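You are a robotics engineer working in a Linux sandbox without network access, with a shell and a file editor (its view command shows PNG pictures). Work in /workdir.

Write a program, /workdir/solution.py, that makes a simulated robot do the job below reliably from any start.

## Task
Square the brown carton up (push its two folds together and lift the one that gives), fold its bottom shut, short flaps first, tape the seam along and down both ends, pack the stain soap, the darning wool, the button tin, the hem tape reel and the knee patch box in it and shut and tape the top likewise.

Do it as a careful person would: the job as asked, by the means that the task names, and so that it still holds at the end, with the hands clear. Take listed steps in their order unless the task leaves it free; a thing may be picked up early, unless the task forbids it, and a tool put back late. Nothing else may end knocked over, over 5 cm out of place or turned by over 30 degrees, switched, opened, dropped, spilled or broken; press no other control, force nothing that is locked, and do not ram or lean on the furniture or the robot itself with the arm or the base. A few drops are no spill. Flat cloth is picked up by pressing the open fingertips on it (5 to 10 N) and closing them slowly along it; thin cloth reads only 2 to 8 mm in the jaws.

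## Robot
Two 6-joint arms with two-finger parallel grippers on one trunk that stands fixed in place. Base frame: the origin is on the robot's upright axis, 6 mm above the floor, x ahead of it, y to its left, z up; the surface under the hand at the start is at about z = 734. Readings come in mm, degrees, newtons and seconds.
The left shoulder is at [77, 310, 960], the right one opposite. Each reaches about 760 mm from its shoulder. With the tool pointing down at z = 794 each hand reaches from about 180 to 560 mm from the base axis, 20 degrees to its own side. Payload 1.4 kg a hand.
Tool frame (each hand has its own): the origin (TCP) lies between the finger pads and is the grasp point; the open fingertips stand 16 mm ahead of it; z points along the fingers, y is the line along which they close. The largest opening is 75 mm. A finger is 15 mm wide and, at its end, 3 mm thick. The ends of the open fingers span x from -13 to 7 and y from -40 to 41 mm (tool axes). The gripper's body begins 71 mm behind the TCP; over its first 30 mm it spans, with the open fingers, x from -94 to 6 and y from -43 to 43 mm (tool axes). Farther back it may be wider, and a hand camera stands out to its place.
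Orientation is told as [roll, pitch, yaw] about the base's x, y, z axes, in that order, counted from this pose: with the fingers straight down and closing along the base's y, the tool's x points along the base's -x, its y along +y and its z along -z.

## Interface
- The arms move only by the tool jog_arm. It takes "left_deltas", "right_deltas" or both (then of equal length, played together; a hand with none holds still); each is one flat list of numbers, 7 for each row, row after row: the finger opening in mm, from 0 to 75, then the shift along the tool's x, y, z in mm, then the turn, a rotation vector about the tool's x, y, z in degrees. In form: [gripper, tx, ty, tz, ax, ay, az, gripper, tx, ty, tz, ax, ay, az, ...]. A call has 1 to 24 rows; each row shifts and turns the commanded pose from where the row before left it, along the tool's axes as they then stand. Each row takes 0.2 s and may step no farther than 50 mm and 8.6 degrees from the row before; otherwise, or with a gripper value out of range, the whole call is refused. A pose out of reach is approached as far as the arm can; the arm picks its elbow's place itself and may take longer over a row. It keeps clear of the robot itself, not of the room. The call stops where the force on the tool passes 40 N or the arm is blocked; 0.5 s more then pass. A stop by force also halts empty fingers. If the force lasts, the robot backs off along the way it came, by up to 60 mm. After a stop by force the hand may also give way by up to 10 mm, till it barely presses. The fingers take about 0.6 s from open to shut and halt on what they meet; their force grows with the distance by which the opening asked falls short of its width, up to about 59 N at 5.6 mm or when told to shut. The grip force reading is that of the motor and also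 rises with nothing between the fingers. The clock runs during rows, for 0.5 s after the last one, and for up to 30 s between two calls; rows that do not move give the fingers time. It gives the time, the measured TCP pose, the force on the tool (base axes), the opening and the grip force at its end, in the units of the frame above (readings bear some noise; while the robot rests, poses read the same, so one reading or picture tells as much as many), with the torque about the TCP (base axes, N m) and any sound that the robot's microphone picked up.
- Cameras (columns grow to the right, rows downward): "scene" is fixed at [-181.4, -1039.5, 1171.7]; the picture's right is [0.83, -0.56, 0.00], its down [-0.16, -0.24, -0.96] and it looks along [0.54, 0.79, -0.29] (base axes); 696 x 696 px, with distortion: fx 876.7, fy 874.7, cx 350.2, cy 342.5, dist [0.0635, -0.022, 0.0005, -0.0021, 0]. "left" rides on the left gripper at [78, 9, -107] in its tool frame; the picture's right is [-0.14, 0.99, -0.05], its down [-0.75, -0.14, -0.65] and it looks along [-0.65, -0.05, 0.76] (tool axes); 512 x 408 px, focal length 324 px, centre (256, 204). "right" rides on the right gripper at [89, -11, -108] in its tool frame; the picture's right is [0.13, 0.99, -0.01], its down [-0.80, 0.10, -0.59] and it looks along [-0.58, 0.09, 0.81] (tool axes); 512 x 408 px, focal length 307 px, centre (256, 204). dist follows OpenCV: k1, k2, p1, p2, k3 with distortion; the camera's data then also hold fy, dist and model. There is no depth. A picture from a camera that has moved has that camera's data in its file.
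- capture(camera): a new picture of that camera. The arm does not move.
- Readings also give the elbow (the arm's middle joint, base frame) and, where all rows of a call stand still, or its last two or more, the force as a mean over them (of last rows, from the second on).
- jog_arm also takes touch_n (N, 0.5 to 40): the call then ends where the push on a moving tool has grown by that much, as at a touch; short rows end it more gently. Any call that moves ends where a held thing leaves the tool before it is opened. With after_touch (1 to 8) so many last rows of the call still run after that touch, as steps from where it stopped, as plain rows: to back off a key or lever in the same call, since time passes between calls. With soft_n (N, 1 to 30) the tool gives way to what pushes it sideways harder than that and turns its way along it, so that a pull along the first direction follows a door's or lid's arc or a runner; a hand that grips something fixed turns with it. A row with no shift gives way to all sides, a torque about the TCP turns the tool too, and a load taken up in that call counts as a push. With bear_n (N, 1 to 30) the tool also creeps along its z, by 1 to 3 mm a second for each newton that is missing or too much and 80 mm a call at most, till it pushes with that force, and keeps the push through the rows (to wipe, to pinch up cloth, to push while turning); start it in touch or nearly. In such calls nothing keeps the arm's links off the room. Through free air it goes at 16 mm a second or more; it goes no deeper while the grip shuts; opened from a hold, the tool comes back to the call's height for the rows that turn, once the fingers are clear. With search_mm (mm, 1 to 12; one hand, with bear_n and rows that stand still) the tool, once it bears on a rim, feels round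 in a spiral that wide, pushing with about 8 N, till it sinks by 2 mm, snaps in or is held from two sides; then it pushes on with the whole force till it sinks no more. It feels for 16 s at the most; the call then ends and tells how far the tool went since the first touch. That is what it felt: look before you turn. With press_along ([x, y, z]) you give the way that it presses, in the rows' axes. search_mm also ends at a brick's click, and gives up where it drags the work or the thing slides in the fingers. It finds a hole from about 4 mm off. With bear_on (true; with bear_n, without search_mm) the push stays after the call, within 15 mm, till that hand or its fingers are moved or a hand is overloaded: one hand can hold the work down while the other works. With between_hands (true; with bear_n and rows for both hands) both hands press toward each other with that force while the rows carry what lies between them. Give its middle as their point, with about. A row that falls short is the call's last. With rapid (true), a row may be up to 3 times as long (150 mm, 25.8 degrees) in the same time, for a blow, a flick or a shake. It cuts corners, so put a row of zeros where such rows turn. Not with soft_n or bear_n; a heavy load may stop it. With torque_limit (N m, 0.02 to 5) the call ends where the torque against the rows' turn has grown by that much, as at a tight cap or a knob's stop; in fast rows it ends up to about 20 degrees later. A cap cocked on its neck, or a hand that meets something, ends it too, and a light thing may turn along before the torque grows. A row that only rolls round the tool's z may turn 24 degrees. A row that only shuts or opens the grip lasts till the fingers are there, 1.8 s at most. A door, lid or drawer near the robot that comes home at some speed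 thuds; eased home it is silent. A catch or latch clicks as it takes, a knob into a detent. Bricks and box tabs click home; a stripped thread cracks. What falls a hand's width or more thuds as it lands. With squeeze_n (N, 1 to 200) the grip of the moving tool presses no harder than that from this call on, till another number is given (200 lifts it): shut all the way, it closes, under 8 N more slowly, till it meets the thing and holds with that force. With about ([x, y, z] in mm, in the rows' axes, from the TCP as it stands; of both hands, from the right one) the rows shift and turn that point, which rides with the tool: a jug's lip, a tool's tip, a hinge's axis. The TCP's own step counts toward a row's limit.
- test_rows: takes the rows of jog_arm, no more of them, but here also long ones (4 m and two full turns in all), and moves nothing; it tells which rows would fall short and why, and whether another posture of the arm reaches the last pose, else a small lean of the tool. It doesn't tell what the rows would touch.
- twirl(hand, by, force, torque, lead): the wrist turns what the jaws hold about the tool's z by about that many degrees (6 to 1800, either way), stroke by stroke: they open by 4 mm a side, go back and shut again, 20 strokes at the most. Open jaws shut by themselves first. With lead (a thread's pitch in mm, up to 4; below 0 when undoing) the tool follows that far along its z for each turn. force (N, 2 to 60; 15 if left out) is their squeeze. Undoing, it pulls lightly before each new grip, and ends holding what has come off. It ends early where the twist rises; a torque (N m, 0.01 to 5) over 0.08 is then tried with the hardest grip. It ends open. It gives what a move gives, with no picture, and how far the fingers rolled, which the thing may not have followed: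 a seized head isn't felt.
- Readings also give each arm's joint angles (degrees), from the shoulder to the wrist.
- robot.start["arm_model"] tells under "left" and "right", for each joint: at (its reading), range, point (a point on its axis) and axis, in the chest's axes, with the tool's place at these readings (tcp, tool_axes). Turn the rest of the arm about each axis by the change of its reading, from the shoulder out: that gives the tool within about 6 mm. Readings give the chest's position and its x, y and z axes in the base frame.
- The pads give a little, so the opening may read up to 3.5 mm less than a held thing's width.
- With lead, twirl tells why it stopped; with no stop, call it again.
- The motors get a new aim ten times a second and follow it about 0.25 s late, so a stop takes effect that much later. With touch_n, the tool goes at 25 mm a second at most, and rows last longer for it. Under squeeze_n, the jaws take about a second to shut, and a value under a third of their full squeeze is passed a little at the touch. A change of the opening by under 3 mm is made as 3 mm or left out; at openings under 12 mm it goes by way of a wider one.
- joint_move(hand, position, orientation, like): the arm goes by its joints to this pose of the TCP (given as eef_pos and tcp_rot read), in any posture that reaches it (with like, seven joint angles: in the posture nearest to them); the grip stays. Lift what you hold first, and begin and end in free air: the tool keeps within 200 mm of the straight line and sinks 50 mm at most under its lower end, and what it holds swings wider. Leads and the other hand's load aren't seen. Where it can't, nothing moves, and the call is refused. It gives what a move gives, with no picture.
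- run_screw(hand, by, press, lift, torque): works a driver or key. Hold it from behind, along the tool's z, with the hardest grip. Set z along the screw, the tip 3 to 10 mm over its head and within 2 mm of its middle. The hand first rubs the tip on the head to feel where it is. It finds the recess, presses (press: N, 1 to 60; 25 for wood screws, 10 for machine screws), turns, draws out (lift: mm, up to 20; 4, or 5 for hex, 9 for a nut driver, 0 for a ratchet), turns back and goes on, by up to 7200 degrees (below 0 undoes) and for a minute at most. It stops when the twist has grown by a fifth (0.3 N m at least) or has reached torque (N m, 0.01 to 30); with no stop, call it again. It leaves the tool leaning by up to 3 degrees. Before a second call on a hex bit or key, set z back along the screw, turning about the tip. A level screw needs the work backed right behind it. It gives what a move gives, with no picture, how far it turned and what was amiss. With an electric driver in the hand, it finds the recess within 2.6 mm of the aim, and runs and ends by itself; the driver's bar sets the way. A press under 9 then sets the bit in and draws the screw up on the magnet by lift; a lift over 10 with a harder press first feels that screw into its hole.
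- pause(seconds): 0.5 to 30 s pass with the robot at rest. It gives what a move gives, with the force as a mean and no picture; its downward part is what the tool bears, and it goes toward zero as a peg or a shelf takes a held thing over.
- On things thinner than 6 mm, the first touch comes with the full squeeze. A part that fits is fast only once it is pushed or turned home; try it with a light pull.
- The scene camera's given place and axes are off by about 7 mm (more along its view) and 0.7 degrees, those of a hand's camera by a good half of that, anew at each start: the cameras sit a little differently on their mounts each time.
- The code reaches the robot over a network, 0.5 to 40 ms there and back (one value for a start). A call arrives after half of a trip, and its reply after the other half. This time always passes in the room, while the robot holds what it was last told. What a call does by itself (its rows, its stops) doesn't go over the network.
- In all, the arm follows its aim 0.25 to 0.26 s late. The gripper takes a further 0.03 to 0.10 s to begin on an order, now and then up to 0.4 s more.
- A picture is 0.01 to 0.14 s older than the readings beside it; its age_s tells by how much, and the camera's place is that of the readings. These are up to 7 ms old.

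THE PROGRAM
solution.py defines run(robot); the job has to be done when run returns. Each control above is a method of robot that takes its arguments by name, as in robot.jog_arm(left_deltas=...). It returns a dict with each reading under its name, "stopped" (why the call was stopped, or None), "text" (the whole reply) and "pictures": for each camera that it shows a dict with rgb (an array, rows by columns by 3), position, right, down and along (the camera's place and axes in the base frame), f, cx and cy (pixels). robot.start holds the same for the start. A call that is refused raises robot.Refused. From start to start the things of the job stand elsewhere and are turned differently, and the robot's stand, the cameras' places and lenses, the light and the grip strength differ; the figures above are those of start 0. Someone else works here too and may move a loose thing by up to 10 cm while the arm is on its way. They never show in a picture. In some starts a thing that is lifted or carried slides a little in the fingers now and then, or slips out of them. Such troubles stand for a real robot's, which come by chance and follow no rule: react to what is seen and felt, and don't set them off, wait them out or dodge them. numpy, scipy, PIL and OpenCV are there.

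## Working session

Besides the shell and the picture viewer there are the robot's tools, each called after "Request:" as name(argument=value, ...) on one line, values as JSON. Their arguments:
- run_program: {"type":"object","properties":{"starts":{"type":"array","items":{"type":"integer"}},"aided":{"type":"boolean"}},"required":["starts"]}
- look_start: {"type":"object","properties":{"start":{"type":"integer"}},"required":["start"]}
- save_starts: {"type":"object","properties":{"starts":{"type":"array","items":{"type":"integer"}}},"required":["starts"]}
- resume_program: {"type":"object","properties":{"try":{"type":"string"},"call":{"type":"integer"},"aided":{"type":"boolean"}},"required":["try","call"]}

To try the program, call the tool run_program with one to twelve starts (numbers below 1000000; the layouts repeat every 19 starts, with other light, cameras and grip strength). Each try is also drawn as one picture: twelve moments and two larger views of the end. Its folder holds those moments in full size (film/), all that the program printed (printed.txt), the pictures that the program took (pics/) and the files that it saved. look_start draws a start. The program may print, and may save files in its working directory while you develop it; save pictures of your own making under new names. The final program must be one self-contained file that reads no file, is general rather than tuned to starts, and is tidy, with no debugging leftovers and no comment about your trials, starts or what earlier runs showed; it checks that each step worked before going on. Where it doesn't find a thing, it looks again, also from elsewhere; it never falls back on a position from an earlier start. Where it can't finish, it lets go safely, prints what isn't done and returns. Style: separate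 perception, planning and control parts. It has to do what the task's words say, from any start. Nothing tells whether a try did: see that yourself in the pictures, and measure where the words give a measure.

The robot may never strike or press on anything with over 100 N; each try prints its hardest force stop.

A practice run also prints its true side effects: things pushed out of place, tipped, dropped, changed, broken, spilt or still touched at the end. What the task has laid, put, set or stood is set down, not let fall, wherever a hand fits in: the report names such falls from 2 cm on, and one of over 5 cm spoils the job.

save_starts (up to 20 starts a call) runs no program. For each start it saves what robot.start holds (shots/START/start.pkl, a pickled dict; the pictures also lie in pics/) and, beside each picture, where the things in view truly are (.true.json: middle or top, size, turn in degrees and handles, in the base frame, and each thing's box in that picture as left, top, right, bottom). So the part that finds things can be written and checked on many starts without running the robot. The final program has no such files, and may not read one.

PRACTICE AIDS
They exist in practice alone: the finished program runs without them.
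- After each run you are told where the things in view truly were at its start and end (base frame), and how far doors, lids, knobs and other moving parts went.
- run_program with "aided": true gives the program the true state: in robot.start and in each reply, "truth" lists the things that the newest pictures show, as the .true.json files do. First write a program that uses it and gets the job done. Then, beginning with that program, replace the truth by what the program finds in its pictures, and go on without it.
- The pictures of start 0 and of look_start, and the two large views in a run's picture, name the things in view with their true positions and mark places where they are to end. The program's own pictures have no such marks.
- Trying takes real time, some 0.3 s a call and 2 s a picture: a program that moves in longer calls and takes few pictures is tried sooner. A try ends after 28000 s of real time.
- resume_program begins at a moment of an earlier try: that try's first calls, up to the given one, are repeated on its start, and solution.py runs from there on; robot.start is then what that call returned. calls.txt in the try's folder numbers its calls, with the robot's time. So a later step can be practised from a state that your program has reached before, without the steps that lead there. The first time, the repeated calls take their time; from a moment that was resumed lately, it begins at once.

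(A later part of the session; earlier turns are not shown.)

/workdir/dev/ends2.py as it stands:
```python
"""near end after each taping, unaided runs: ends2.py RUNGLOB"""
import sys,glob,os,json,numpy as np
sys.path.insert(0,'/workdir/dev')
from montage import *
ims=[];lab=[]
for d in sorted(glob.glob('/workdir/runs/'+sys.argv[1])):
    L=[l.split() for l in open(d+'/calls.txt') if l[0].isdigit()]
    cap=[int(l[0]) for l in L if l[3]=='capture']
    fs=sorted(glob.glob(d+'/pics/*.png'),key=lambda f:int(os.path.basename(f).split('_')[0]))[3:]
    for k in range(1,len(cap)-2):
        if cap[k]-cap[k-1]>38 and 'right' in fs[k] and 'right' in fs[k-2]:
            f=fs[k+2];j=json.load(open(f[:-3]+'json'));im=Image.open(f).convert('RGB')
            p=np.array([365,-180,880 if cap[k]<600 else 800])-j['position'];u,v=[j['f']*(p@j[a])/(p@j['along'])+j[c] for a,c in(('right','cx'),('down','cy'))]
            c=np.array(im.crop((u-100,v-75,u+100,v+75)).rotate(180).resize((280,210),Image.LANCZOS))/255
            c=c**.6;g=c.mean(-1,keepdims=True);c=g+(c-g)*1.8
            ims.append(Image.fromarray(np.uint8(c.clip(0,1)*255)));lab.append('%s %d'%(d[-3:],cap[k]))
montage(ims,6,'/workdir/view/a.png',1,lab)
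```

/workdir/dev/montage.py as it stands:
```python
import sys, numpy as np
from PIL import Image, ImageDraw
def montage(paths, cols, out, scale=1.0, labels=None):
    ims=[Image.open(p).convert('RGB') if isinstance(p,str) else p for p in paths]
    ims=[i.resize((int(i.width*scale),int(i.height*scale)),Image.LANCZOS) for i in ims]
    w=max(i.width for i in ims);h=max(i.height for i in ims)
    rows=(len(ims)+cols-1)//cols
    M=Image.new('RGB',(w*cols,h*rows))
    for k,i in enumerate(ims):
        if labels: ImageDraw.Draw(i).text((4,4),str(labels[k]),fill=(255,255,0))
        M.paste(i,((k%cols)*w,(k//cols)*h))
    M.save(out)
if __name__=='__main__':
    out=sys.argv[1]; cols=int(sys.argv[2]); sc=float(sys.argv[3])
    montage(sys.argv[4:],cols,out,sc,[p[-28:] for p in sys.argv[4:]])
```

Request:
run_program(starts=[255,256,257,258,259,260,261,262,263,264,265,266])

```text
start 255: the program ran to its end; ended at 1965 s after 974 calls; force stops 0; side effects: none; picture: runs/123_start255/film.png
truly, at the start (base frame, mm): brown carton middle [526.0, -53.0, 736.0], turned -95.0 degrees; stain soap middle [537.0, 215.0, 754.0], turned 165.0 degrees; brown carton inside top [482.0, -49.0, 813.0], turned -95.0 degrees; darning wool middle [366.0, 217.0, 760.0], turned 38.0 degrees; button tin middle [345.0, 134.0, 754.0], turned 156.0 degrees; hem tape reel middle [439.0, 232.0, 754.0], turned -178.0 degrees; knee patch box middle [473.0, 146.0, 751.0], turned 3.0 degrees; brown carton front bottom flap middle [438.0, -44.0, 736.0], turned to 0.0 degrees (shut 90.0, open 0.0); brown carton left bottom flap middle [445.0, -10.0, 742.0], turned to 0.0 degrees (shut 90.0, open 0.0); brown carton back bottom flap middle [424.0, -194.0, 745.0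], turned to 0.0 degrees (shut 90.0, open 0.0); goods board middle [450.0, 188.0, 737.0], turned -80.0 degrees; brown carton right bottom flap middle [424.0, -229.0, 738.0], turned to -0.0 degrees (shut 90.0, open 0.0); brown carton left wall middle [529.0, -18.0, 742.0], turned to 2.0 degrees (shut 90.0, open 0.0); brown carton back wall middle [512.0, -202.0, 745.0], turned to 178.0 degrees (shut 90.0, open 0.0); brown carton left top flap middle [614.0, -26.0, 742.0], turned to 0.0 degrees (shut 90.0, open 0.0); brown carton front top flap middle [615.0, -61.0, 736.0], turned to 0.0 degrees (shut 90.0, open 0.0)
truly, at the end (base frame, mm): brown carton middle [467.0, -82.0, 786.0], turned 4.0 degrees; brown carton left top flap middle [402.0, -161.0, 833.0], turned to 90.1 degrees (shut 90.0, open 0.0); brown carton back top flap middle [481.0, -196.0, 837.0], turned to 90.3 degrees (shut 90.0, open 0.0); brown carton left wall middle [364.0, -165.0, 786.0], turned to 87.5 degrees (shut 90.0, open 0.0); brown carton back wall middle [484.0, -234.0, 786.0], turned to 92.5 degrees (shut 90.0, open 0.0); goods board middle [450.0, 188.0, 737.0], turned -80.0 degrees; brown carton front top flap middle [470.0, -120.0, 837.0], turned to 90.3 degrees (shut 90.0, open 0.0); brown carton right top flap middle [549.0, -155.0, 833.0], turned to 90.1 degrees (shut 90.0, open 0.0)
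truly, parts that move: brown carton front bottom flap turns from 90 (shut) to 0 (open) degrees: 0 at the start, -2.7 to 90.4 on the way, 90 at the end; brown carton left bottom flap turns from 90 (shut) to 0 (open) degrees: 0 at the start, 0 to 152.1 on the way, 89.7 at the end; brown carton back bottom flap turns from 90 (shut) to 0 (open) degrees: 0 at the start, -11.2 to 90.4 on the way, 90 at the end; brown carton right bottom flap turns from 90 (shut) to 0 (open) degrees: -0 at the start, -0.9 to 150 on the way, 89.7 at the end; brown carton left wall turns from 90 (shut) to 0 (open) degrees: 2 at the start, 2 to 135 on the way, 87.5 at the end; brown carton back wall turns from 90 (shut) to 0 (open) degrees: 178 at the start, 45 to 178 on the way, 92.5 at the end; brown carton left top flap turns from 90 (shut) to 0 (open) degrees: 0 at the start, 0 to 148.8 on the way, 90.1 at the end; brown carton front top flap turns from 90 (shut) to 0 (open) degrees: 0 at the start, -1.5 to 90.3 on the way, 90.3 at the end
Setback: the tape was not heard to run down the near end and to part there.
The carton is packed and sealed.

start 256: the program ran to its end; ended at 1932 s after 923 calls; force stops 0; side effects: none; picture: runs/123_start256/film.png
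truly, at the start (base frame, mm): brown carton middle [488.0, -166.0, 744.0], turned -89.0 degrees; stain soap middle [585.0, 63.0, 762.0], turned -68.0 degrees; brown carton inside top [444.0, -167.0, 821.0], turned -89.0 degrees; darning wool middle [485.0, 57.0, 768.0], turned 61.0 degrees; button tin middle [385.0, 93.0, 762.0], turned 161.0 degrees; hem tape reel middle [525.0, 137.0, 762.0], turned 171.0 degrees; knee patch box middle [403.0, 161.0, 759.0], turned 139.0 degrees; brown carton front bottom flap middle [399.0, -168.0, 744.0], turned to 0.0 degrees (shut 90.0, open 0.0); brown carton left bottom flap middle [403.0, -133.0, 751.0], turned to 0.0 degrees (shut 90.0, open 0.0); brown carton back bottom flap middle [403.0, -318.0, 753.0], turned to 0.0 degrees (shut 90.0, open 0.0); brown carton left wall middle [488.0, -131.0, 751.0], turned to 2.0 degrees (shut 90.0, open 0.0); brown carton right bottom flap middle [407.0, -353.0, 747.0], turned to -0.0 degrees (shut 90.0, open 0.0); brown carton back wall middle [492.0, -316.0, 753.0], turned to 178.0 degrees (shut 90.0, open 0.0); brown carton right wall middle [492.0, -351.0, 747.0], turned to 2.0 degrees (shut 90.0, open 0.0); brown carton left top flap middle [572.0, -129.0, 751.0], turned to 0.0 degrees (shut 90.0, open 0.0); brown carton front top flap middle [577.0, -164.0, 744.0], turned to 0.0 degrees (shut 90.0, open 0.0)
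truly, at the end (base frame, mm): brown carton middle [476.0, -110.0, 795.0], turned 0.0 degrees; brown carton left top flap middle [405.0, -185.0, 841.0], turned to 90.1 degrees (shut 90.0, open 0.0); brown carton back top flap middle [482.0, -225.0, 845.0], turned to 90.3 degrees (shut 90.0, open 0.0); brown carton left wall middle [367.0, -186.0, 795.0], turned to 87.5 degrees (shut 90.0, open 0.0); brown carton back wall middle [481.0, -263.0, 795.0], turned to 92.5 degrees (shut 90.0, open 0.0); brown carton front top flap middle [476.0, -148.0, 845.0], turned to 90.3 degrees (shut 90.0, open 0.0); brown carton right top flap middle [553.0, -189.0, 841.0], turned to 90.1 degrees (shut 90.0, open 0.0); red tape gun middle [505.0, -558.0, 771.0], turned 9.0 degrees; brown carton back bottom flap middle [482.0, -225.0, 744.0], turned to 90.0 degrees (shut 90.0, open 0.0)
truly, parts that move: brown carton front bottom flap turns from 90 (shut) to 0 (open) degrees: 0 at the start, -4.9 to 90.4 on the way, 90 at the end; brown carton left bottom flap turns from 90 (shut) to 0 (open) degrees: 0 at the start, 0 to 151.1 on the way, 89.7 at the end; brown carton back bottom flap turns from 90 (shut) to 0 (open) degrees: 0 at the start, -13.1 to 90.4 on the way, 90 at the end; brown carton left wall turns from 90 (shut) to 0 (open) degrees: 2 at the start, 2 to 135 on the way, 87.5 at the end; brown carton right bottom flap turns from 90 (shut) to 0 (open) degrees: -0 at the start, -0 to 151 on the way, 89.7 at the end; brown carton back wall turns from 90 (shut) to 0 (open) degrees: 178 at the start, 45 to 178 on the way, 92.5 at the end; brown carton right wall turns from 90 (shut) to 0 (open) degrees: 2 at the start, 2 to 135 on the way, 87.5 at the end; brown carton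 left top flap turns from 90 (shut) to 0 (open) degrees: 0 at the start, 0 to 150.1 on the way, 90.1 at the end
Setback: the gun does not sit well in the fingers.
The carton is packed and sealed.

start 257: the program ran to its end; ended at 1798 s after 883 calls; force stops 0; side effects: none; picture: runs/123_start257/film.png
truly, at the start (base frame, mm): brown carton middle [525.0, -123.0, 740.0], turned -81.0 degrees; stain soap middle [551.0, 136.0, 758.0], turned 147.0 degrees; brown carton inside top [480.0, -129.0, 817.0], turned -81.0 degrees; darning wool middle [463.0, 81.0, 764.0], turned 104.0 degrees; button tin middle [367.0, 96.0, 758.0], turned -126.0 degrees; hem tape reel middle [470.0, 169.0, 758.0], turned 101.0 degrees; knee patch box middle [354.0, 183.0, 755.0], turned -73.0 degrees; brown carton front bottom flap middle [437.0, -136.0, 740.0], turned to 0.0 degrees (shut 90.0, open 0.0); brown carton left bottom flap middle [435.0, -101.0, 746.0], turned to 0.0 degrees (shut 90.0, open 0.0); brown carton back bottom flap middle [459.0, -284.0, 749.0], turned to 0.0 degrees (shut 90.0, open 0.0); brown carton left wall middle [519.0, -88.0, 746.0], turned to 2.0 degrees (shut 90.0, open 0.0); brown carton right bottom flap middle [468.0, -318.0, 743.0], turned to -0.0 degrees (shut 90.0, open 0.0); goods board middle [457.0, 133.0, 741.0], turned -97.0 degrees; brown carton back wall middle [547.0, -271.0, 749.0], turned to 178.0 degrees (shut 90.0, open 0.0); brown carton right wall middle [552.0, -306.0, 743.0], turned to 2.0 degrees (shut 90.0, open 0.0); brown carton left top flap middle [603.0, -75.0, 746.0], turned to 0.0 degrees (shut 90.0, open 0.0)
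truly, at the end (base frame, mm): brown carton middle [469.0, -97.0, 791.0], turned 1.0 degrees; brown carton left top flap middle [399.0, -174.0, 837.0], turned to 90.0 degrees (shut 90.0, open 0.0); brown carton back top flap middle [476.0, -213.0, 841.0], turned to 90.3 degrees (shut 90.0, open 0.0); brown carton left wall middle [361.0, -176.0, 791.0], turned to 87.9 degrees (shut 90.0, open 0.0); brown carton back wall middle [476.0, -251.0, 791.0], turned to 92.1 degrees (shut 90.0, open 0.0); brown carton front top flap middle [469.0, -136.0, 841.0], turned to 90.3 degrees (shut 90.0, open 0.0); goods board middle [457.0, 133.0, 741.0], turned -97.0 degrees; red tape gun middle [513.0, -533.0, 767.0], turned 1.0 degrees; brown carton back bottom flap middle [476.0, -213.0, 740.0], turned to 90.0 degrees (shut 90.0, open 0.0)
truly, parts that move: brown carton front bottom flap turns from 90 (shut) to 0 (open) degrees: 0 at the start, -3.1 to 90.4 on the way, 90 at the end; brown carton left bottom flap turns from 90 (shut) to 0 (open) degrees: 0 at the start, 0 to 153.6 on the way, 89.7 at the end; brown carton back bottom flap turns from 90 (shut) to 0 (open) degrees: 0 at the start, -8.6 to 90.4 on the way, 90 at the end; brown carton left wall turns from 90 (shut) to 0 (open) degrees: 2 at the start, 2 to 135 on the way, 87.9 at the end; brown carton right bottom flap turns from 90 (shut) to 0 (open) degrees: -0 at the start, -0 to 151.3 on the way, 89.7 at the end; brown carton back wall turns from 90 (shut) to 0 (open) degrees: 178 at the start, 45 to 178 on the way, 92.1 at the end; brown carton right wall turns from 90 (shut) to 0 (open) degrees: 2 at the start, 2 to 135 on the way, 87.9 at the end; brown carton left top flap turns from 90 (shut) to 0 (open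) degrees: 0 at the start, 0 to 149.8 on the way, 90 at the end
The carton is packed and sealed.

start 258: the program ran to its end; ended at 1858 s after 903 calls; force stops 0; side effects: none; picture: runs/123_start258/film.png
truly, at the start (base frame, mm): brown carton middle [471.0, -161.0, 746.0], turned -97.0 degrees; stain soap middle [602.0, 121.0, 764.0], turned 18.0 degrees; brown carton inside top [426.0, -155.0, 823.0], turned -97.0 degrees; darning wool middle [381.0, 121.0, 770.0], turned -23.0 degrees; button tin middle [416.0, 40.0, 764.0], turned 132.0 degrees; hem tape reel middle [458.0, 134.0, 764.0], turned -48.0 degrees; knee patch box middle [514.0, 86.0, 761.0], turned 134.0 degrees; brown carton left bottom flap middle [391.0, -115.0, 753.0], turned to 0.0 degrees (shut 90.0, open 0.0); brown carton front bottom flap middle [382.0, -150.0, 746.0], turned to 0.0 degrees (shut 90.0, open 0.0); goods board middle [486.0, 107.0, 747.0], turned -69.0 degrees; brown carton left wall middle [475.0, -126.0, 753.0], turned to 2.0 degrees (shut 90.0, open 0.0); brown carton back bottom flap middle [364.0, -298.0, 755.0], turned to 0.0 degrees (shut 90.0, open 0.0); brown carton right bottom flap middle [363.0, -334.0, 749.0], turned to -0.0 degrees (shut 90.0, open 0.0); brown carton back wall middle [452.0, -309.0, 755.0], turned to 178.0 degrees (shut 90.0, open 0.0); brown carton left top flap middle [559.0, -136.0, 753.0], turned to 0.0 degrees (shut 90.0, open 0.0); brown carton right wall middle [447.0, -344.0, 749.0], turned to 2.0 degrees (shut 90.0, open 0.0)
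truly, at the end (base frame, mm): brown carton middle [451.0, -86.0, 797.0], turned -3.0 degrees; brown carton back top flap middle [451.0, -202.0, 847.0], turned to 90.3 degrees (shut 90.0, open 0.0); brown carton left top flap middle [377.0, -158.0, 842.0], turned to 91.9 degrees (shut 90.0, open 0.0); brown carton back wall middle [449.0, -240.0, 797.0], turned to 92.4 degrees (shut 90.0, open 0.0); brown carton left wall middle [339.0, -157.0, 797.0], turned to 87.6 degrees (shut 90.0, open 0.0); red tape gun middle [432.0, -588.0, 773.0], turned -5.0 degrees; brown carton front top flap middle [449.0, -124.0, 847.0], turned to 90.4 degrees (shut 90.0, open 0.0); brown carton back bottom flap middle [451.0, -202.0, 746.0], turned to 90.0 degrees (shut 90.0, open 0.0); goods board middle [486.0, 109.0, 747.0], turned -70.0 degrees
truly, parts that move: brown carton left bottom flap turns from 90 (shut) to 0 (open) degrees: 0 at the start, 0 to 153.8 on the way, 89.7 at the end; brown carton front bottom flap turns from 90 (shut) to 0 (open) degrees: 0 at the start, -4.1 to 90.4 on the way, 90 at the end; brown carton left wall turns from 90 (shut) to 0 (open) degrees: 2 at the start, 2 to 135 on the way, 87.6 at the end; brown carton back bottom flap turns from 90 (shut) to 0 (open) degrees: 0 at the start, -9.8 to 90.4 on the way, 90 at the end; brown carton right bottom flap turns from 90 (shut) to 0 (open) degrees: -0 at the start, -0 to 152.8 on the way, 89.7 at the end; brown carton back wall turns from 90 (shut) to 0 (open) degrees: 178 at the start, 45 to 178 on the way, 92.4 at the end; brown carton left top flap turns from 90 (shut) to 0 (open) degrees: 0 at the start, 0 to 154.1 on the way, 91.9 at the end; brown carton right wall turns from 90 (shut) to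 0 (open) degrees: 2 at the start, 2 to 135 on the way, 87.6 at the end
The carton is packed and sealed.

start 259: the program ran to its end; ended at 1953 s after 965 calls; force stops 0; side effects: none; picture: runs/123_start259/film.png
truly, at the start (base frame, mm): brown carton middle [501.0, -102.0, 747.0], turned -72.0 degrees; stain soap middle [471.0, 104.0, 765.0], turned 63.0 degrees; brown carton inside top [458.0, -116.0, 823.0], turned -72.0 degrees; darning wool middle [544.0, 157.0, 771.0], turned -100.0 degrees; button tin middle [365.0, 136.0, 764.0], turned 44.0 degrees; hem tape reel middle [461.0, 220.0, 765.0], turned -154.0 degrees; knee patch box middle [366.0, 221.0, 762.0], turned -150.0 degrees; brown carton left bottom flap middle [409.0, -95.0, 753.0], turned to 0.0 degrees (shut 90.0, open 0.0); goods board middle [460.0, 156.0, 748.0], turned -99.0 degrees; brown carton front bottom flap middle [416.0, -129.0, 747.0], turned to 0.0 degrees (shut 90.0, open 0.0); brown carton left wall middle [490.0, -69.0, 753.0], turned to 2.0 degrees (shut 90.0, open 0.0); brown carton back bottom flap middle [462.0, -272.0, 756.0], turned to 0.0 degrees (shut 90.0, open 0.0); brown carton right bottom flap middle [476.0, -304.0, 749.0], turned to -0.0 degrees (shut 90.0, open 0.0); brown carton left top flap middle [571.0, -43.0, 753.0], turned to 0.0 degrees (shut 90.0, open 0.0); brown carton back wall middle [547.0, -245.0, 756.0], turned to 178.0 degrees (shut 90.0, open 0.0); brown carton front top flap middle [586.0, -75.0, 747.0], turned to 0.0 degrees (shut 90.0, open 0.0)
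truly, at the end (base frame, mm): brown carton middle [482.0, -114.0, 797.0], turned 1.0 degrees; brown carton left top flap middle [413.0, -190.0, 844.0], turned to 90.1 degrees (shut 90.0, open 0.0); brown carton back top flap middle [490.0, -229.0, 848.0], turned to 90.3 degrees (shut 90.0, open 0.0); brown carton left wall middle [375.0, -192.0, 797.0], turned to 87.6 degrees (shut 90.0, open 0.0); brown carton back wall middle [491.0, -267.0, 797.0], turned to 92.4 degrees (shut 90.0, open 0.0); brown carton front top flap middle [483.0, -152.0, 848.0], turned to 90.3 degrees (shut 90.0, open 0.0); goods board middle [460.0, 157.0, 748.0], turned -99.0 degrees; red tape gun middle [497.0, -545.0, 774.0], turned 15.0 degrees; brown carton back bottom flap middle [490.0, -229.0, 747.0], turned to 90.0 degrees (shut 90.0, open 0.0)
truly, parts that move: brown carton left bottom flap turns from 90 (shut) to 0 (open) degrees: 0 at the start, -1 to 152.6 on the way, 89.7 at the end; brown carton front bottom flap turns from 90 (shut) to 0 (open) degrees: 0 at the start, -4 to 90.4 on the way, 90 at the end; brown carton left wall turns from 90 (shut) to 0 (open) degrees: 2 at the start, 2 to 135 on the way, 87.6 at the end; brown carton back bottom flap turns from 90 (shut) to 0 (open) degrees: 0 at the start, -12.7 to 90.4 on the way, 90 at the end; brown carton right bottom flap turns from 90 (shut) to 0 (open) degrees: -0 at the start, -0.1 to 150.8 on the way, 89.7 at the end; brown carton left top flap turns from 90 (shut) to 0 (open) degrees: 0 at the start, 0 to 148.9 on the way, 90.1 at the end; brown carton back wall turns from 90 (shut) to 0 (open) degrees: 178 at the start, 45 to 178 on the way, 92.4 at the end; brown carton front top flap turns from 90 (shut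) to 0 (open) degrees: 0 at the start, -1.2 to 90.4 on the way, 90.3 at the end
Setback: the fingers missed the flap.
Setback: a move was cut short (out of reach).
Setback: a move was cut short (stopped in row 8 (left hand): the held thing left the tool; the commanded pose is now the measured one).
Setback: the fingers missed the knee patch box.
The carton is packed and sealed.

start 260: the program ran to its end; ended at 2033 s after 979 calls; force stops 0; side effects: none; picture: runs/123_start260/film.png
truly, at the start (base frame, mm): brown carton middle [501.0, -140.0, 747.0], turned -72.0 degrees; stain soap middle [518.0, 117.0, 765.0], turned 118.0 degrees; brown carton inside top [458.0, -154.0, 824.0], turned -72.0 degrees; darning wool middle [416.0, 173.0, 771.0], turned -49.0 degrees; button tin middle [398.0, 89.0, 765.0], turned 53.0 degrees; hem tape reel middle [505.0, 210.0, 765.0], turned -48.0 degrees; knee patch box middle [599.0, 148.0, 762.0], turned 113.0 degrees; brown carton left bottom flap middle [409.0, -132.0, 753.0], turned to 0.0 degrees (shut 90.0, open 0.0); brown carton front bottom flap middle [416.0, -167.0, 747.0], turned to 0.0 degrees (shut 90.0, open 0.0); brown carton left wall middle [490.0, -107.0, 753.0], turned to 2.0 degrees (shut 90.0, open 0.0); brown carton back bottom flap middle [462.0, -310.0, 756.0], turned to 0.0 degrees (shut 90.0, open 0.0); brown carton right bottom flap middle [476.0, -342.0, 750.0], turned to -0.0 degrees (shut 90.0, open 0.0); brown carton back wall middle [546.0, -283.0, 756.0], turned to 178.0 degrees (shut 90.0, open 0.0); brown carton left top flap middle [571.0, -81.0, 753.0], turned to 0.0 degrees (shut 90.0, open 0.0); brown carton right wall middle [557.0, -316.0, 750.0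], turned to 2.0 degrees (shut 90.0, open 0.0); brown carton front top flap middle [585.0, -113.0, 747.0], turned to 0.0 degrees (shut 90.0, open 0.0)
truly, at the end (base frame, mm): brown carton middle [482.0, -109.0, 798.0], turned 0.0 degrees; brown carton left top flap middle [411.0, -184.0, 844.0], turned to 90.0 degrees (shut 90.0, open 0.0); brown carton back top flap middle [487.0, -224.0, 848.0], turned to 90.3 degrees (shut 90.0, open 0.0); brown carton left wall middle [373.0, -185.0, 798.0], turned to 87.5 degrees (shut 90.0, open 0.0); brown carton back wall middle [487.0, -262.0, 798.0], turned to 92.5 degrees (shut 90.0, open 0.0); brown carton front top flap middle [482.0, -147.0, 848.0], turned to 90.3 degrees (shut 90.0, open 0.0); brown carton right top flap middle [558.0, -187.0, 844.0], turned to 90.0 degrees (shut 90.0, open 0.0); brown carton back bottom flap middle [487.0, -224.0, 747.0], turned to 90.0 degrees (shut 90.0, open 0.0); red tape gun middle [526.0, -525.0, 774.0], turned 6.0 degrees; goods board middle [512.0, 144.0, 748.0], turned -86.0 degrees
truly, parts that move: brown carton left bottom flap turns from 90 (shut) to 0 (open) degrees: 0 at the start, -0.8 to 151.4 on the way, 89.7 at the end; brown carton front bottom flap turns from 90 (shut) to 0 (open) degrees: 0 at the start, -3.3 to 90.4 on the way, 90 at the end; brown carton left wall turns from 90 (shut) to 0 (open) degrees: 2 at the start, 2 to 135 on the way, 87.5 at the end; brown carton back bottom flap turns from 90 (shut) to 0 (open) degrees: 0 at the start, -11.5 to 90.4 on the way, 90 at the end; brown carton right bottom flap turns from 90 (shut) to 0 (open) degrees: -0 at the start, -0 to 151.8 on the way, 89.7 at the end; brown carton back wall turns from 90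 (shut) to 0 (open) degrees: 178 at the start, 45 to 178 on the way, 92.5 at the end; brown carton left top flap turns from 90 (shut) to 0 (open) degrees: 0 at the start, -0.2 to 148.2 on the way, 90 at the end; brown carton right wall turns from 90 (shut) to 0 (open) degrees: 2 at the start, 2 to 135 on the way, 87.5 at the end
The carton is packed and sealed.

start 261: the program ran to its end; ended at 1849 s after 880 calls; force stops 0; side effects: none; picture: runs/123_start261/film.png
truly, at the start (base frame, mm): stain soap middle [427.0, 4.0, 768.0], turned -117.0 degrees; brown carton inside top [408.0, -238.0, 826.0], turned -97.0 degrees; darning wool middle [366.0, 94.0, 774.0], turned 21.0 degrees; button tin middle [332.0, 18.0, 767.0], turned 147.0 degrees; hem tape reel middle [457.0, 77.0, 768.0], turned 128.0 degrees; knee patch box middle [536.0, -22.0, 765.0], turned -85.0 degrees; brown carton back bottom flap middle [344.0, -381.0, 759.0], turned to 0.0 degrees (shut 90.0, open 0.0); brown carton front bottom flap middle [364.0, -232.0, 749.0], turned to 0.0 degrees (shut 90.0, open 0.0); brown carton left bottom flap middle [372.0, -198.0, 756.0], turned to 0.0 degrees (shut 90.0, open 0.0); brown carton back wall middle [433.0, -392.0, 759.0], turned to 178.0 degrees (shut 90.0, open 0.0); brown carton right bottom flap middle [344.0, -416.0, 752.0], turned to -0.0 degrees (shut 90.0, open 0.0); brown carton left wall middle [456.0, -209.0, 756.0], turned to 2.0 degrees (shut 90.0, open 0.0); brown carton right wall middle [428.0, -427.0, 752.0], turned to 2.0 degrees (shut 90.0, open 0.0); brown carton back top flap middle [521.0, -404.0, 759.0], turned to 0.0 degrees (shut 90.0, open 0.0); brown carton front top flap middle [540.0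, -255.0, 749.0], turned to 0.0 degrees (shut 90.0, open 0.0); brown carton left top flap middle [541.0, -220.0, 756.0], turned to 0.0 degrees (shut 90.0, open 0.0)
truly, at the end (base frame, mm): brown carton middle [480.0, -115.0, 800.0], turned -4.0 degrees; brown carton left top flap middle [405.0, -186.0, 847.0], turned to 90.3 degrees (shut 90.0, open 0.0); brown carton back top flap middle [479.0, -231.0, 851.0], turned to 90.3 degrees (shut 90.0, open 0.0); brown carton left wall middle [367.0, -185.0, 800.0], turned to 87.4 degrees (shut 90.0, open 0.0); brown carton back wall middle [477.0, -269.0, 800.0], turned to 92.6 degrees (shut 90.0, open 0.0); brown carton front top flap middle [478.0, -153.0, 851.0], turned to 90.3 degrees (shut 90.0, open 0.0); red tape gun middle [336.0, -636.0, 777.0], turned -14.0 degrees; brown carton back bottom flap middle [479.0, -231.0, 749.0], turned to 90.0 degrees (shut 90.0, open 0.0)
truly, parts that move: brown carton back bottom flap turns from 90 (shut) to 0 (open) degrees: 0 at the start, -16.8 to 90.4 on the way, 90 at the end; brown carton front bottom flap turns from 90 (shut) to 0 (open) degrees: 0 at the start, -4.3 to 90.4 on the way, 90 at the end; brown carton left bottom flap turns from 90 (shut) to 0 (open) degrees: 0 at the start, 0 to 151.9 on the way, 89.7 at the end; brown carton back wall turns from 90 (shut) to 0 (open) degrees: 178 at the start, 45 to 178 on the way, 92.6 at the end; brown carton right bottom flap turns from 90 (shut) to 0 (open) degrees: -0 at the start, -0.8 to 150.9 on the way, 89.7 at the end; brown carton left wall turns from 90 (shut) to 0 (open) degrees: 2 at the start, 2 to 135 on the way, 87.4 at the end; brown carton right wall turns from 90 (shut) to 0 (open) degrees: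 2 at the start, 2 to 135 on the way, 87.4 at the end; brown carton back top flap turns from 90 (shut) to 0 (open) degrees: 0 at the start, -2.1 to 90.3 on the way, 90.3 at the end
The carton is packed and sealed.

start 262: the program ran to its end; ended at 1902 s after 936 calls; force stops 0; side effects: none; picture: runs/123_start262/film.png
truly, at the start (base frame, mm): brown carton middle [484.0, -26.0, 733.0], turned -86.0 degrees; stain soap middle [343.0, 260.0, 752.0], turned 78.0 degrees; brown carton inside top [440.0, -29.0, 810.0], turned -86.0 degrees; darning wool middle [426.0, 162.0, 758.0], turned -151.0 degrees; button tin middle [346.0, 158.0, 751.0], turned -164.0 degrees; hem tape reel middle [424.0, 247.0, 752.0], turned 105.0 degrees; knee patch box middle [516.0, 197.0, 749.0], turned -19.0 degrees; goods board middle [433.0, 205.0, 735.0], turned -84.0 degrees; brown carton left bottom flap middle [397.0, 3.0, 740.0], turned to 0.0 degrees (shut 90.0, open 0.0); brown carton front bottom flap middle [396.0, -33.0, 733.0], turned to 0.0 degrees (shut 90.0, open 0.0); brown carton back bottom flap middle [407.0, -182.0, 742.0], turned to 0.0 degrees (shut 90.0, open 0.0); brown carton left wall middle [481.0, 9.0, 740.0], turned to 2.0 degrees (shut 90.0, open 0.0); brown carton right bottom flap middle [414.0, -217.0, 736.0], turned to -0.0 degrees (shut 90.0, open 0.0); brown carton back wall middle [496.0, -175.0, 742.0], turned to 178.0 degrees (shut 90.0, open 0.0); brown carton right wall middle [499.0, -210.0, 736.0], turned to 2.0 degrees (shut 90.0, open 0.0); brown carton left top flap middle [566.0, 16.0, 740.0], turned to 0.0 degrees (shut 90.0, open 0.0)
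truly, at the end (base frame, mm): brown carton middle [456.0, -85.0, 784.0], turned 3.0 degrees; brown carton left top flap middle [389.0, -163.0, 831.0], turned to 90.1 degrees (shut 90.0, open 0.0); brown carton back top flap middle [467.0, -200.0, 834.0], turned to 90.3 degrees (shut 90.0, open 0.0); goods board middle [432.0, 230.0, 735.0], turned -88.0 degrees; brown carton left wall middle [351.0, -167.0, 784.0], turned to 87.5 degrees (shut 90.0, open 0.0); brown carton back wall middle [469.0, -238.0, 784.0], turned to 92.5 degrees (shut 90.0, open 0.0); brown carton front top flap middle [457.0, -123.0, 834.0], turned to 90.3 degrees (shut 90.0, open 0.0); red tape gun middle [546.0, -470.0, 761.0], turned 4.0 degrees
truly, parts that move: brown carton left bottom flap turns from 90 (shut) to 0 (open) degrees: 0 at the start, 0 to 153.6 on the way, 89.7 at the end; brown carton front bottom flap turns from 90 (shut) to 0 (open) degrees: 0 at the start, -5.1 to 90.4 on the way, 90 at the end; brown carton back bottom flap turns from 90 (shut) to 0 (open) degrees: 0 at the start, -9.1 to 90.4 on the way, 90 at the end; brown carton left wall turns from 90 (shut) to 0 (open) degrees: 2 at the start, 2 to 135 on the way, 87.5 at the end; brown carton right bottom flap turns from 90 (shut) to 0 (open) degrees: -0 at the start, -0.1 to 153.4 on the way, 89.7 at the end; brown carton back wall turns from 90 (shut) to 0 (open) degrees: 178 at the start, 45 to 178 on the way, 92.5 at the end; brown carton right wall turns from 90 (shut) to 0 (open) degrees: 2 at the start, 2 to 135 on the way, 87.5 at the end; brown carton left top flap turns from 90 (shut) to 0 (open) degrees: 0 at the start, 0 to 148.9 on the way, 90.1 at the end
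Setback: the fingers missed the flap.
The carton is packed and sealed.

start 263: the program ran to its end; ended at 1944 s after 942 calls; force stops 0; side effects: none; picture: runs/123_start263/film.png
truly, at the start (base frame, mm): stain soap middle [485.0, 70.0, 764.0], turned -114.0 degrees; brown carton inside top [470.0, -192.0, 822.0], turned -62.0 degrees; darning wool middle [406.0, 144.0, 770.0], turned -109.0 degrees; button tin middle [380.0, 80.0, 763.0], turned 62.0 degrees; hem tape reel middle [519.0, 144.0, 764.0], turned 68.0 degrees; knee patch box middle [599.0, 106.0, 761.0], turned 24.0 degrees; brown carton left bottom flap middle [417.0, -180.0, 752.0], turned to 0.0 degrees (shut 90.0, open 0.0); brown carton front bottom flap middle [431.0, -213.0, 745.0], turned to 0.0 degrees (shut 90.0, open 0.0); brown carton left wall middle [492.0, -139.0, 752.0], turned to 2.0 degrees (shut 90.0, open 0.0); brown carton back bottom flap middle [502.0, -344.0, 754.0], turned to 0.0 degrees (shut 90.0, open 0.0); brown carton right bottom flap middle [522.0, -373.0, 748.0], turned to -0.0 degrees (shut 90.0, open 0.0); brown carton back wall middle [580.0, -302.0, 754.0], turned to 178.0 degrees (shut 90.0, open 0.0); brown carton left top flap middle [567.0, -99.0, 752.0], turned to 0.0 degrees (shut 90.0, open 0.0); brown carton front top flap middle [587.0, -128.0, 745.0], turned to 0.0 degrees (shut 90.0, open 0.0); brown carton right wall middle [597.0, -333.0, 748.0], turned to 2.0 degrees (shut 90.0, open 0.0); brown carton back top flap middle [658.0, -260.0, 754.0], turned to 0.0 degrees (shut 90.0, open 0.0)
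truly, at the end (base frame, mm): brown carton middle [491.0, -113.0, 796.0], turned -2.0 degrees; brown carton left top flap middle [419.0, -186.0, 842.0], turned to 90.9 degrees (shut 90.0, open 0.0); brown carton back top flap middle [495.0, -229.0, 846.0], turned to 90.3 degrees (shut 90.0, open 0.0); brown carton left wall middle [381.0, -187.0, 796.0], turned to 87.5 degrees (shut 90.0, open 0.0); brown carton back wall middle [494.0, -267.0, 796.0], turned to 92.5 degrees (shut 90.0, open 0.0); red tape gun middle [444.0, -526.0, 773.0], turned -29.0 degrees; brown carton front top flap middle [490.0, -151.0, 846.0], turned to 90.3 degrees (shut 90.0, open 0.0); brown carton back bottom flap middle [495.0, -229.0, 745.0], turned to 90.0 degrees (shut 90.0, open 0.0); goods board middle [497.0, 117.0, 747.0], turned -91.0 degrees
truly, parts that move: brown carton left bottom flap turns from 90 (shut) to 0 (open) degrees: 0 at the start, 0 to 153.1 on the way, 89.7 at the end; brown carton front bottom flap turns from 90 (shut) to 0 (open) degrees: 0 at the start, -4.6 to 90.4 on the way, 90 at the end; brown carton left wall turns from 90 (shut) to 0 (open) degrees: 2 at the start, 2 to 135 on the way, 87.5 at the end; brown carton back bottom flap turns from 90 (shut) to 0 (open) degrees: 0 at the start, -9 to 90.4 on the way, 90 at the end; brown carton right bottom flap turns from 90 (shut) to 0 (open) degrees: -0 at the start, -0.1 to 151.6 on the way, 89.7 at the end; brown carton back wall turns from 90 (shut) to 0 (open) degrees: 178 at the start, 45 to 178 on the way, 92.5 at the end; brown carton left top flap turns from 90 (shut) to 0 (open) degrees: 0 at the start, 0 to 151.5 on the way, 90.9 at the end; brown carton front top flap turns from 90 (shut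) to 0 (open) degrees: 0 at the start, -0.5 to 90.4 on the way, 90.3 at the end
Setback: the fingers missed the stain soap.
The carton is packed and sealed.

start 264: the program ran to its end; ended at 2086 s after 1011 calls; force stops 0; side effects: none; picture: runs/123_start264/film.png
truly, at the start (base frame, mm): stain soap middle [552.0, 25.0, 763.0], turned 116.0 degrees; brown carton inside top [416.0, -274.0, 821.0], turned -82.0 degrees; darning wool middle [460.0, -3.0, 769.0], turned 54.0 degrees; button tin middle [363.0, 1.0, 762.0], turned -107.0 degrees; hem tape reel middle [461.0, 111.0, 763.0], turned 20.0 degrees; knee patch box middle [378.0, 88.0, 760.0], turned -180.0 degrees; brown carton left bottom flap middle [372.0, -245.0, 751.0], turned to 0.0 degrees (shut 90.0, open 0.0); brown carton front bottom flap middle [372.0, -280.0, 745.0], turned to 0.0 degrees (shut 90.0, open 0.0); brown carton left wall middle [456.0, -234.0, 751.0], turned to 2.0 degrees (shut 90.0, open 0.0); brown carton back bottom flap middle [392.0, -429.0, 754.0], turned to 0.0 degrees (shut 90.0, open 0.0); brown carton back wall middle [480.0, -417.0, 754.0], turned to 178.0 degrees (shut 90.0, open 0.0); brown carton right bottom flap middle [401.0, -463.0, 747.0], turned to -0.0 degrees (shut 90.0, open 0.0); brown carton left top flap middle [540.0, -222.0, 751.0], turned to 0.0 degrees (shut 90.0, open 0.0); brown carton front top flap middle [548.0, -257.0, 745.0], turned to 0.0 degrees (shut 90.0, open 0.0); brown carton right wall middle [485.0, -452.0, 747.0], turned to 2.0 degrees (shut 90.0, open 0.0); brown carton back top flap middle [568.0, -405.0, 754.0], turned to 0.0 degrees (shut 90.0, open 0.0)
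truly, at the end (base frame, mm): brown carton middle [468.0, -101.0, 795.0], turned -1.0 degrees; brown carton left top flap middle [394.0, -176.0, 841.0], turned to 91.3 degrees (shut 90.0, open 0.0); brown carton back top flap middle [467.0, -216.0, 846.0], turned to 90.3 degrees (shut 90.0, open 0.0); brown carton back wall middle [466.0, -254.0, 795.0], turned to 90.7 degrees (shut 90.0, open 0.0); brown carton left wall middle [355.0, -175.0, 795.0], turned to 89.3 degrees (shut 90.0, open 0.0); brown carton front top flap middle [467.0, -139.0, 846.0], turned to 90.4 degrees (shut 90.0, open 0.0); red tape gun middle [404.0, -632.0, 772.0], turned -24.0 degrees; brown carton back bottom flap middle [467.0, -216.0, 745.0], turned to 90.0 degrees (shut 90.0, open 0.0)
truly, parts that move: brown carton left bottom flap turns from 90 (shut) to 0 (open) degrees: 0 at the start, 0 to 152.8 on the way, 89.7 at the end; brown carton front bottom flap turns from 90 (shut) to 0 (open) degrees: 0 at the start, -4.5 to 90.5 on the way, 90 at the end; brown carton left wall turns from 90 (shut) to 0 (open) degrees: 2 at the start, 2 to 135 on the way, 89.3 at the end; brown carton back bottom flap turns from 90 (shut) to 0 (open) degrees: 0 at the start, -10.5 to 90.5 on the way, 90 at the end; brown carton back wall turns from 90 (shut) to 0 (open) degrees: 178 at the start, 45 to 178 on the way, 90.7 at the end; brown carton right bottom flap turns from 90 (shut) to 0 (open) degrees: -0 at the start, -0.1 to 149.6 on the way, 89.7 at the end; brown carton left top flap turns from 90 (shut) to 0 (open) degrees: 0 at the start, -0.3 to 150 on the way, 91.3 at the end; brown carton front top flap turns from 90 (shut) to 0 (open) degrees: 0 at the start, -2 to 90.4 on the way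, 90.4 at the end
Setback: no place was found to hand the stain soap on.
Setback: no place was found to hand the stain soap on.
Setback: no place was found to hand the stain soap on.
Setback: no place was found to hand the stain soap on.
Setback: no place was found to hand the stain soap on.
Setback: no place was found to hand the stain soap on.
Setback: the fingers did not get round the stain soap.
The carton is packed and sealed.

start 265: the program ran to its end; ended at 2046 s after 988 calls; force stops 0; side effects: none; picture: runs/123_start265/film.png
truly, at the start (base frame, mm): brown carton middle [436.0, -278.0, 747.0], turned -91.0 degrees; stain soap middle [422.0, 54.0, 766.0], turned -92.0 degrees; brown carton inside top [391.0, -277.0, 824.0], turned -91.0 degrees; darning wool middle [478.0, -37.0, 772.0], turned -136.0 degrees; button tin middle [393.0, -18.0, 765.0], turned 170.0 degrees; hem tape reel middle [502.0, 55.0, 766.0], turned 165.0 degrees; knee patch box middle [588.0, -9.0, 763.0], turned 116.0 degrees; brown carton left bottom flap middle [351.0, -242.0, 754.0], turned to 0.0 degrees (shut 90.0, open 0.0); brown carton front bottom flap middle [347.0, -277.0, 747.0], turned to 0.0 degrees (shut 90.0, open 0.0); brown carton left wall middle [436.0, -243.0, 754.0], turned to 2.0 degrees (shut 90.0, open 0.0); brown carton back bottom flap middle [345.0, -427.0, 756.0], turned to 0.0 degrees (shut 90.0, open 0.0); brown carton back wall middle [434.0, -428.0, 756.0], turned to 178.0 degrees (shut 90.0, open 0.0); brown carton left top flap middle [521.0, -244.0, 754.0], turned to 0.0 degrees (shut 90.0, open 0.0); brown carton right bottom flap middle [349.0, -462.0, 750.0], turned to -0.0 degrees (shut 90.0, open 0.0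); brown carton front top flap middle [525.0, -279.0, 747.0], turned to 0.0 degrees (shut 90.0, open 0.0); brown carton right wall middle [434.0, -463.0, 750.0], turned to 2.0 degrees (shut 90.0, open 0.0)
truly, at the end (base frame, mm): brown carton middle [487.0, -137.0, 798.0], turned -5.0 degrees; brown carton left top flap middle [410.0, -206.0, 844.0], turned to 90.8 degrees (shut 90.0, open 0.0); brown carton back top flap middle [483.0, -252.0, 848.0], turned to 90.3 degrees (shut 90.0, open 0.0); brown carton left wall middle [372.0, -204.0, 798.0], turned to 87.6 degrees (shut 90.0, open 0.0); brown carton back wall middle [479.0, -290.0, 798.0], turned to 92.4 degrees (shut 90.0, open 0.0); brown carton front top flap middle [483.0, -175.0, 848.0], turned to 90.3 degrees (shut 90.0, open 0.0); red tape gun middle [311.0, -659.0, 775.0], turned -7.0 degrees; brown carton back bottom flap middle [483.0, -252.0, 747.0], turned to 90.0 degrees (shut 90.0, open 0.0)
truly, parts that move: brown carton left bottom flap turns from 90 (shut) to 0 (open) degrees: 0 at the start, -1 to 154.2 on the way, 89.7 at the end; brown carton front bottom flap turns from 90 (shut) to 0 (open) degrees: 0 at the start, -2.8 to 90.4 on the way, 90 at the end; brown carton left wall turns from 90 (shut) to 0 (open) degrees: 2 at the start, 2 to 135 on the way, 87.6 at the end; brown carton back bottom flap turns from 90 (shut) to 0 (open) degrees: 0 at the start, -16.6 to 90.4 on the way, 90 at the end; brown carton back wall turns from 90 (shut) to 0 (open) degrees: 178 at the start, 45 to 178 on the way, 92.4 at the end; brown carton left top flap turns from 90 (shut) to 0 (open) degrees: 0 at the start, 0 to 151.4 on the way, 90.8 at the end; brown carton right bottom flap turns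 from 90 (shut) to 0 (open) degrees: -0 at the start, -0 to 153.2 on the way, 89.7 at the end; brown carton front top flap turns from 90 (shut) to 0 (open) degrees: 0 at the start, -2.9 to 90.4 on the way, 90.3 at the end
Setback: the fingers did not get round the stain soap.
Setback: the stain soap is out of reach.
Setback: the stain soap is out of reach.
Setback: the stain soap is out of reach.
Setback: the stain soap is out of reach.
Setback: the stain soap is out of reach.
The carton is packed and sealed.

start 266: the program ran to its end; ended at 1883 s after 895 calls; force stops 0; side effects: none; picture: runs/123_start266/film.png
truly, at the start (base frame, mm): brown carton middle [496.0, -139.0, 750.0], turned -72.0 degrees; stain soap middle [551.0, 109.0, 768.0], turned -174.0 degrees; brown carton inside top [454.0, -152.0, 827.0], turned -72.0 degrees; darning wool middle [459.0, 69.0, 774.0], turned 110.0 degrees; button tin middle [356.0, 53.0, 768.0], turned -112.0 degrees; hem tape reel middle [458.0, 171.0, 768.0], turned 121.0 degrees; knee patch box middle [358.0, 139.0, 765.0], turned -122.0 degrees; brown carton left bottom flap middle [405.0, -131.0, 757.0], turned to 0.0 degrees (shut 90.0, open 0.0); brown carton front bottom flap middle [412.0, -166.0, 750.0], turned to 0.0 degrees (shut 90.0, open 0.0); brown carton left wall middle [486.0, -105.0, 757.0], turned to 2.0 degrees (shut 90.0, open 0.0); brown carton back bottom flap middle [458.0, -308.0, 759.0], turned to 0.0 degrees (shut 90.0, open 0.0); brown carton right bottom flap middle [472.0, -341.0, 753.0], turned to -0.0 degrees (shut 90.0, open 0.0); brown carton left top flap middle [567.0, -79.0, 757.0], turned to 0.0 degrees (shut 90.0, open 0.0); brown carton back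 wall middle [542.0, -281.0, 759.0], turned to 178.0 degrees (shut 90.0, open 0.0); brown carton front top flap middle [581.0, -111.0, 750.0], turned to 0.0 degrees (shut 90.0, open 0.0); goods board middle [461.0, 110.0, 751.0], turned -85.0 degrees
truly, at the end (base frame, mm): brown carton middle [469.0, -106.0, 801.0], turned 0.0 degrees; brown carton left top flap middle [398.0, -180.0, 847.0], turned to 90.1 degrees (shut 90.0, open 0.0); brown carton back top flap middle [475.0, -221.0, 851.0], turned to 90.3 degrees (shut 90.0, open 0.0); brown carton left wall middle [360.0, -182.0, 801.0], turned to 87.5 degrees (shut 90.0, open 0.0); brown carton back wall middle [475.0, -259.0, 801.0], turned to 92.5 degrees (shut 90.0, open 0.0); brown carton front top flap middle [469.0, -144.0, 851.0], turned to 90.3 degrees (shut 90.0, open 0.0); brown carton right top flap middle [546.0, -184.0, 848.0], turned to 90.1 degrees (shut 90.0, open 0.0); red tape gun middle [490.0, -556.0, 777.0], turned -7.0 degrees; goods board middle [461.0, 111.0, 751.0], turned -85.0 degrees; brown carton back bottom flap middle [475.0, -221.0, 750.0], turned to 90.0 degrees (shut 90.0, open 0.0)
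truly, parts that move: brown carton left bottom flap turns from 90 (shut) to 0 (open) degrees: 0 at the start, 0 to 151.3 on the way, 89.7 at the end; brown carton front bottom flap turns from 90 (shut) to 0 (open) degrees: 0 at the start, -2.8 to 90.4 on the way, 90 at the end; brown carton left wall turns from 90 (shut) to 0 (open) degrees: 2 at the start, 2 to 135 on the way, 87.5 at the end; brown carton back bottom flap turns from 90 (shut) to 0 (open) degrees: 0 at the start, -9.1 to 90.3 on the way, 90 at the end; brown carton right bottom flap turns from 90 (shut) to 0 (open) degrees: -0 at the start, -0 to 151 on the way, 89.7 at the end; brown carton left top flap turns from 90 (shut) to 0 (open) degrees: 0 at the start, 0 to 150.3 on the way, 90.1 at the end; brown carton back wall turns from 90 (shut) to 0 (open) degrees: 178 at the start, 45 to 178 on the way, 92.5 at the end; brown carton front top flap turns from 90 (shut) to 0 (open) degrees: 0 at the start, -1.2 to 90.3 on the way, 90.3 at the end
The carton is packed and sealed.
```

```bash
cd /workdir && python3 dev/ends.py '123_*' && cp view/a.png view/far123.png && python3 dev/ends2.py '123_*' && cp view/a.png view/near123.png; cat dev/ends.py
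```

```text
"""far end of the seam after each taping, unaided runs: ends.py RUNGLOB"""
import sys,glob,os,json,numpy as np
sys.path.insert(0,'/workdir/dev')
from montage import *
ims=[];lab=[]
for d in sorted(glob.glob('/workdir/runs/'+sys.argv[1])):
    L=[l.split() for l in open(d+'/calls.txt') if l[0].isdigit()]
    cap=[int(l[0]) for l in L if l[3]=='capture']
    fs=sorted(glob.glob(d+'/pics/*.png'),key=lambda f:int(os.path.basename(f).split('_')[0]))[3:]
    for k in range(1,len(cap)-2):
        if cap[k]-cap[k-1]>38 and 'right' in fs[k] and 'right' in fs[k-2]:
            f=fs[k+1];j=json.load(open(f[:-3]+'json'));im=Image.open(f).convert('RGB')
            p=np.array([545,-190,917 if cap[k]<600 else 842])-j['position'];u,v=[j['f']*(p@j[a])/(p@j['along'])+j[c] for a,c in(('right','cx'),('down','cy'))]
            ims.append(im.crop((u-80,v-60,u+80,v+60)).rotate(180).resize((240,180),Image.LANCZOS));lab.append('%s %d'%(d[-3:],cap[k]))
montage(ims,6,'/workdir/view/a.png',1,lab)
```

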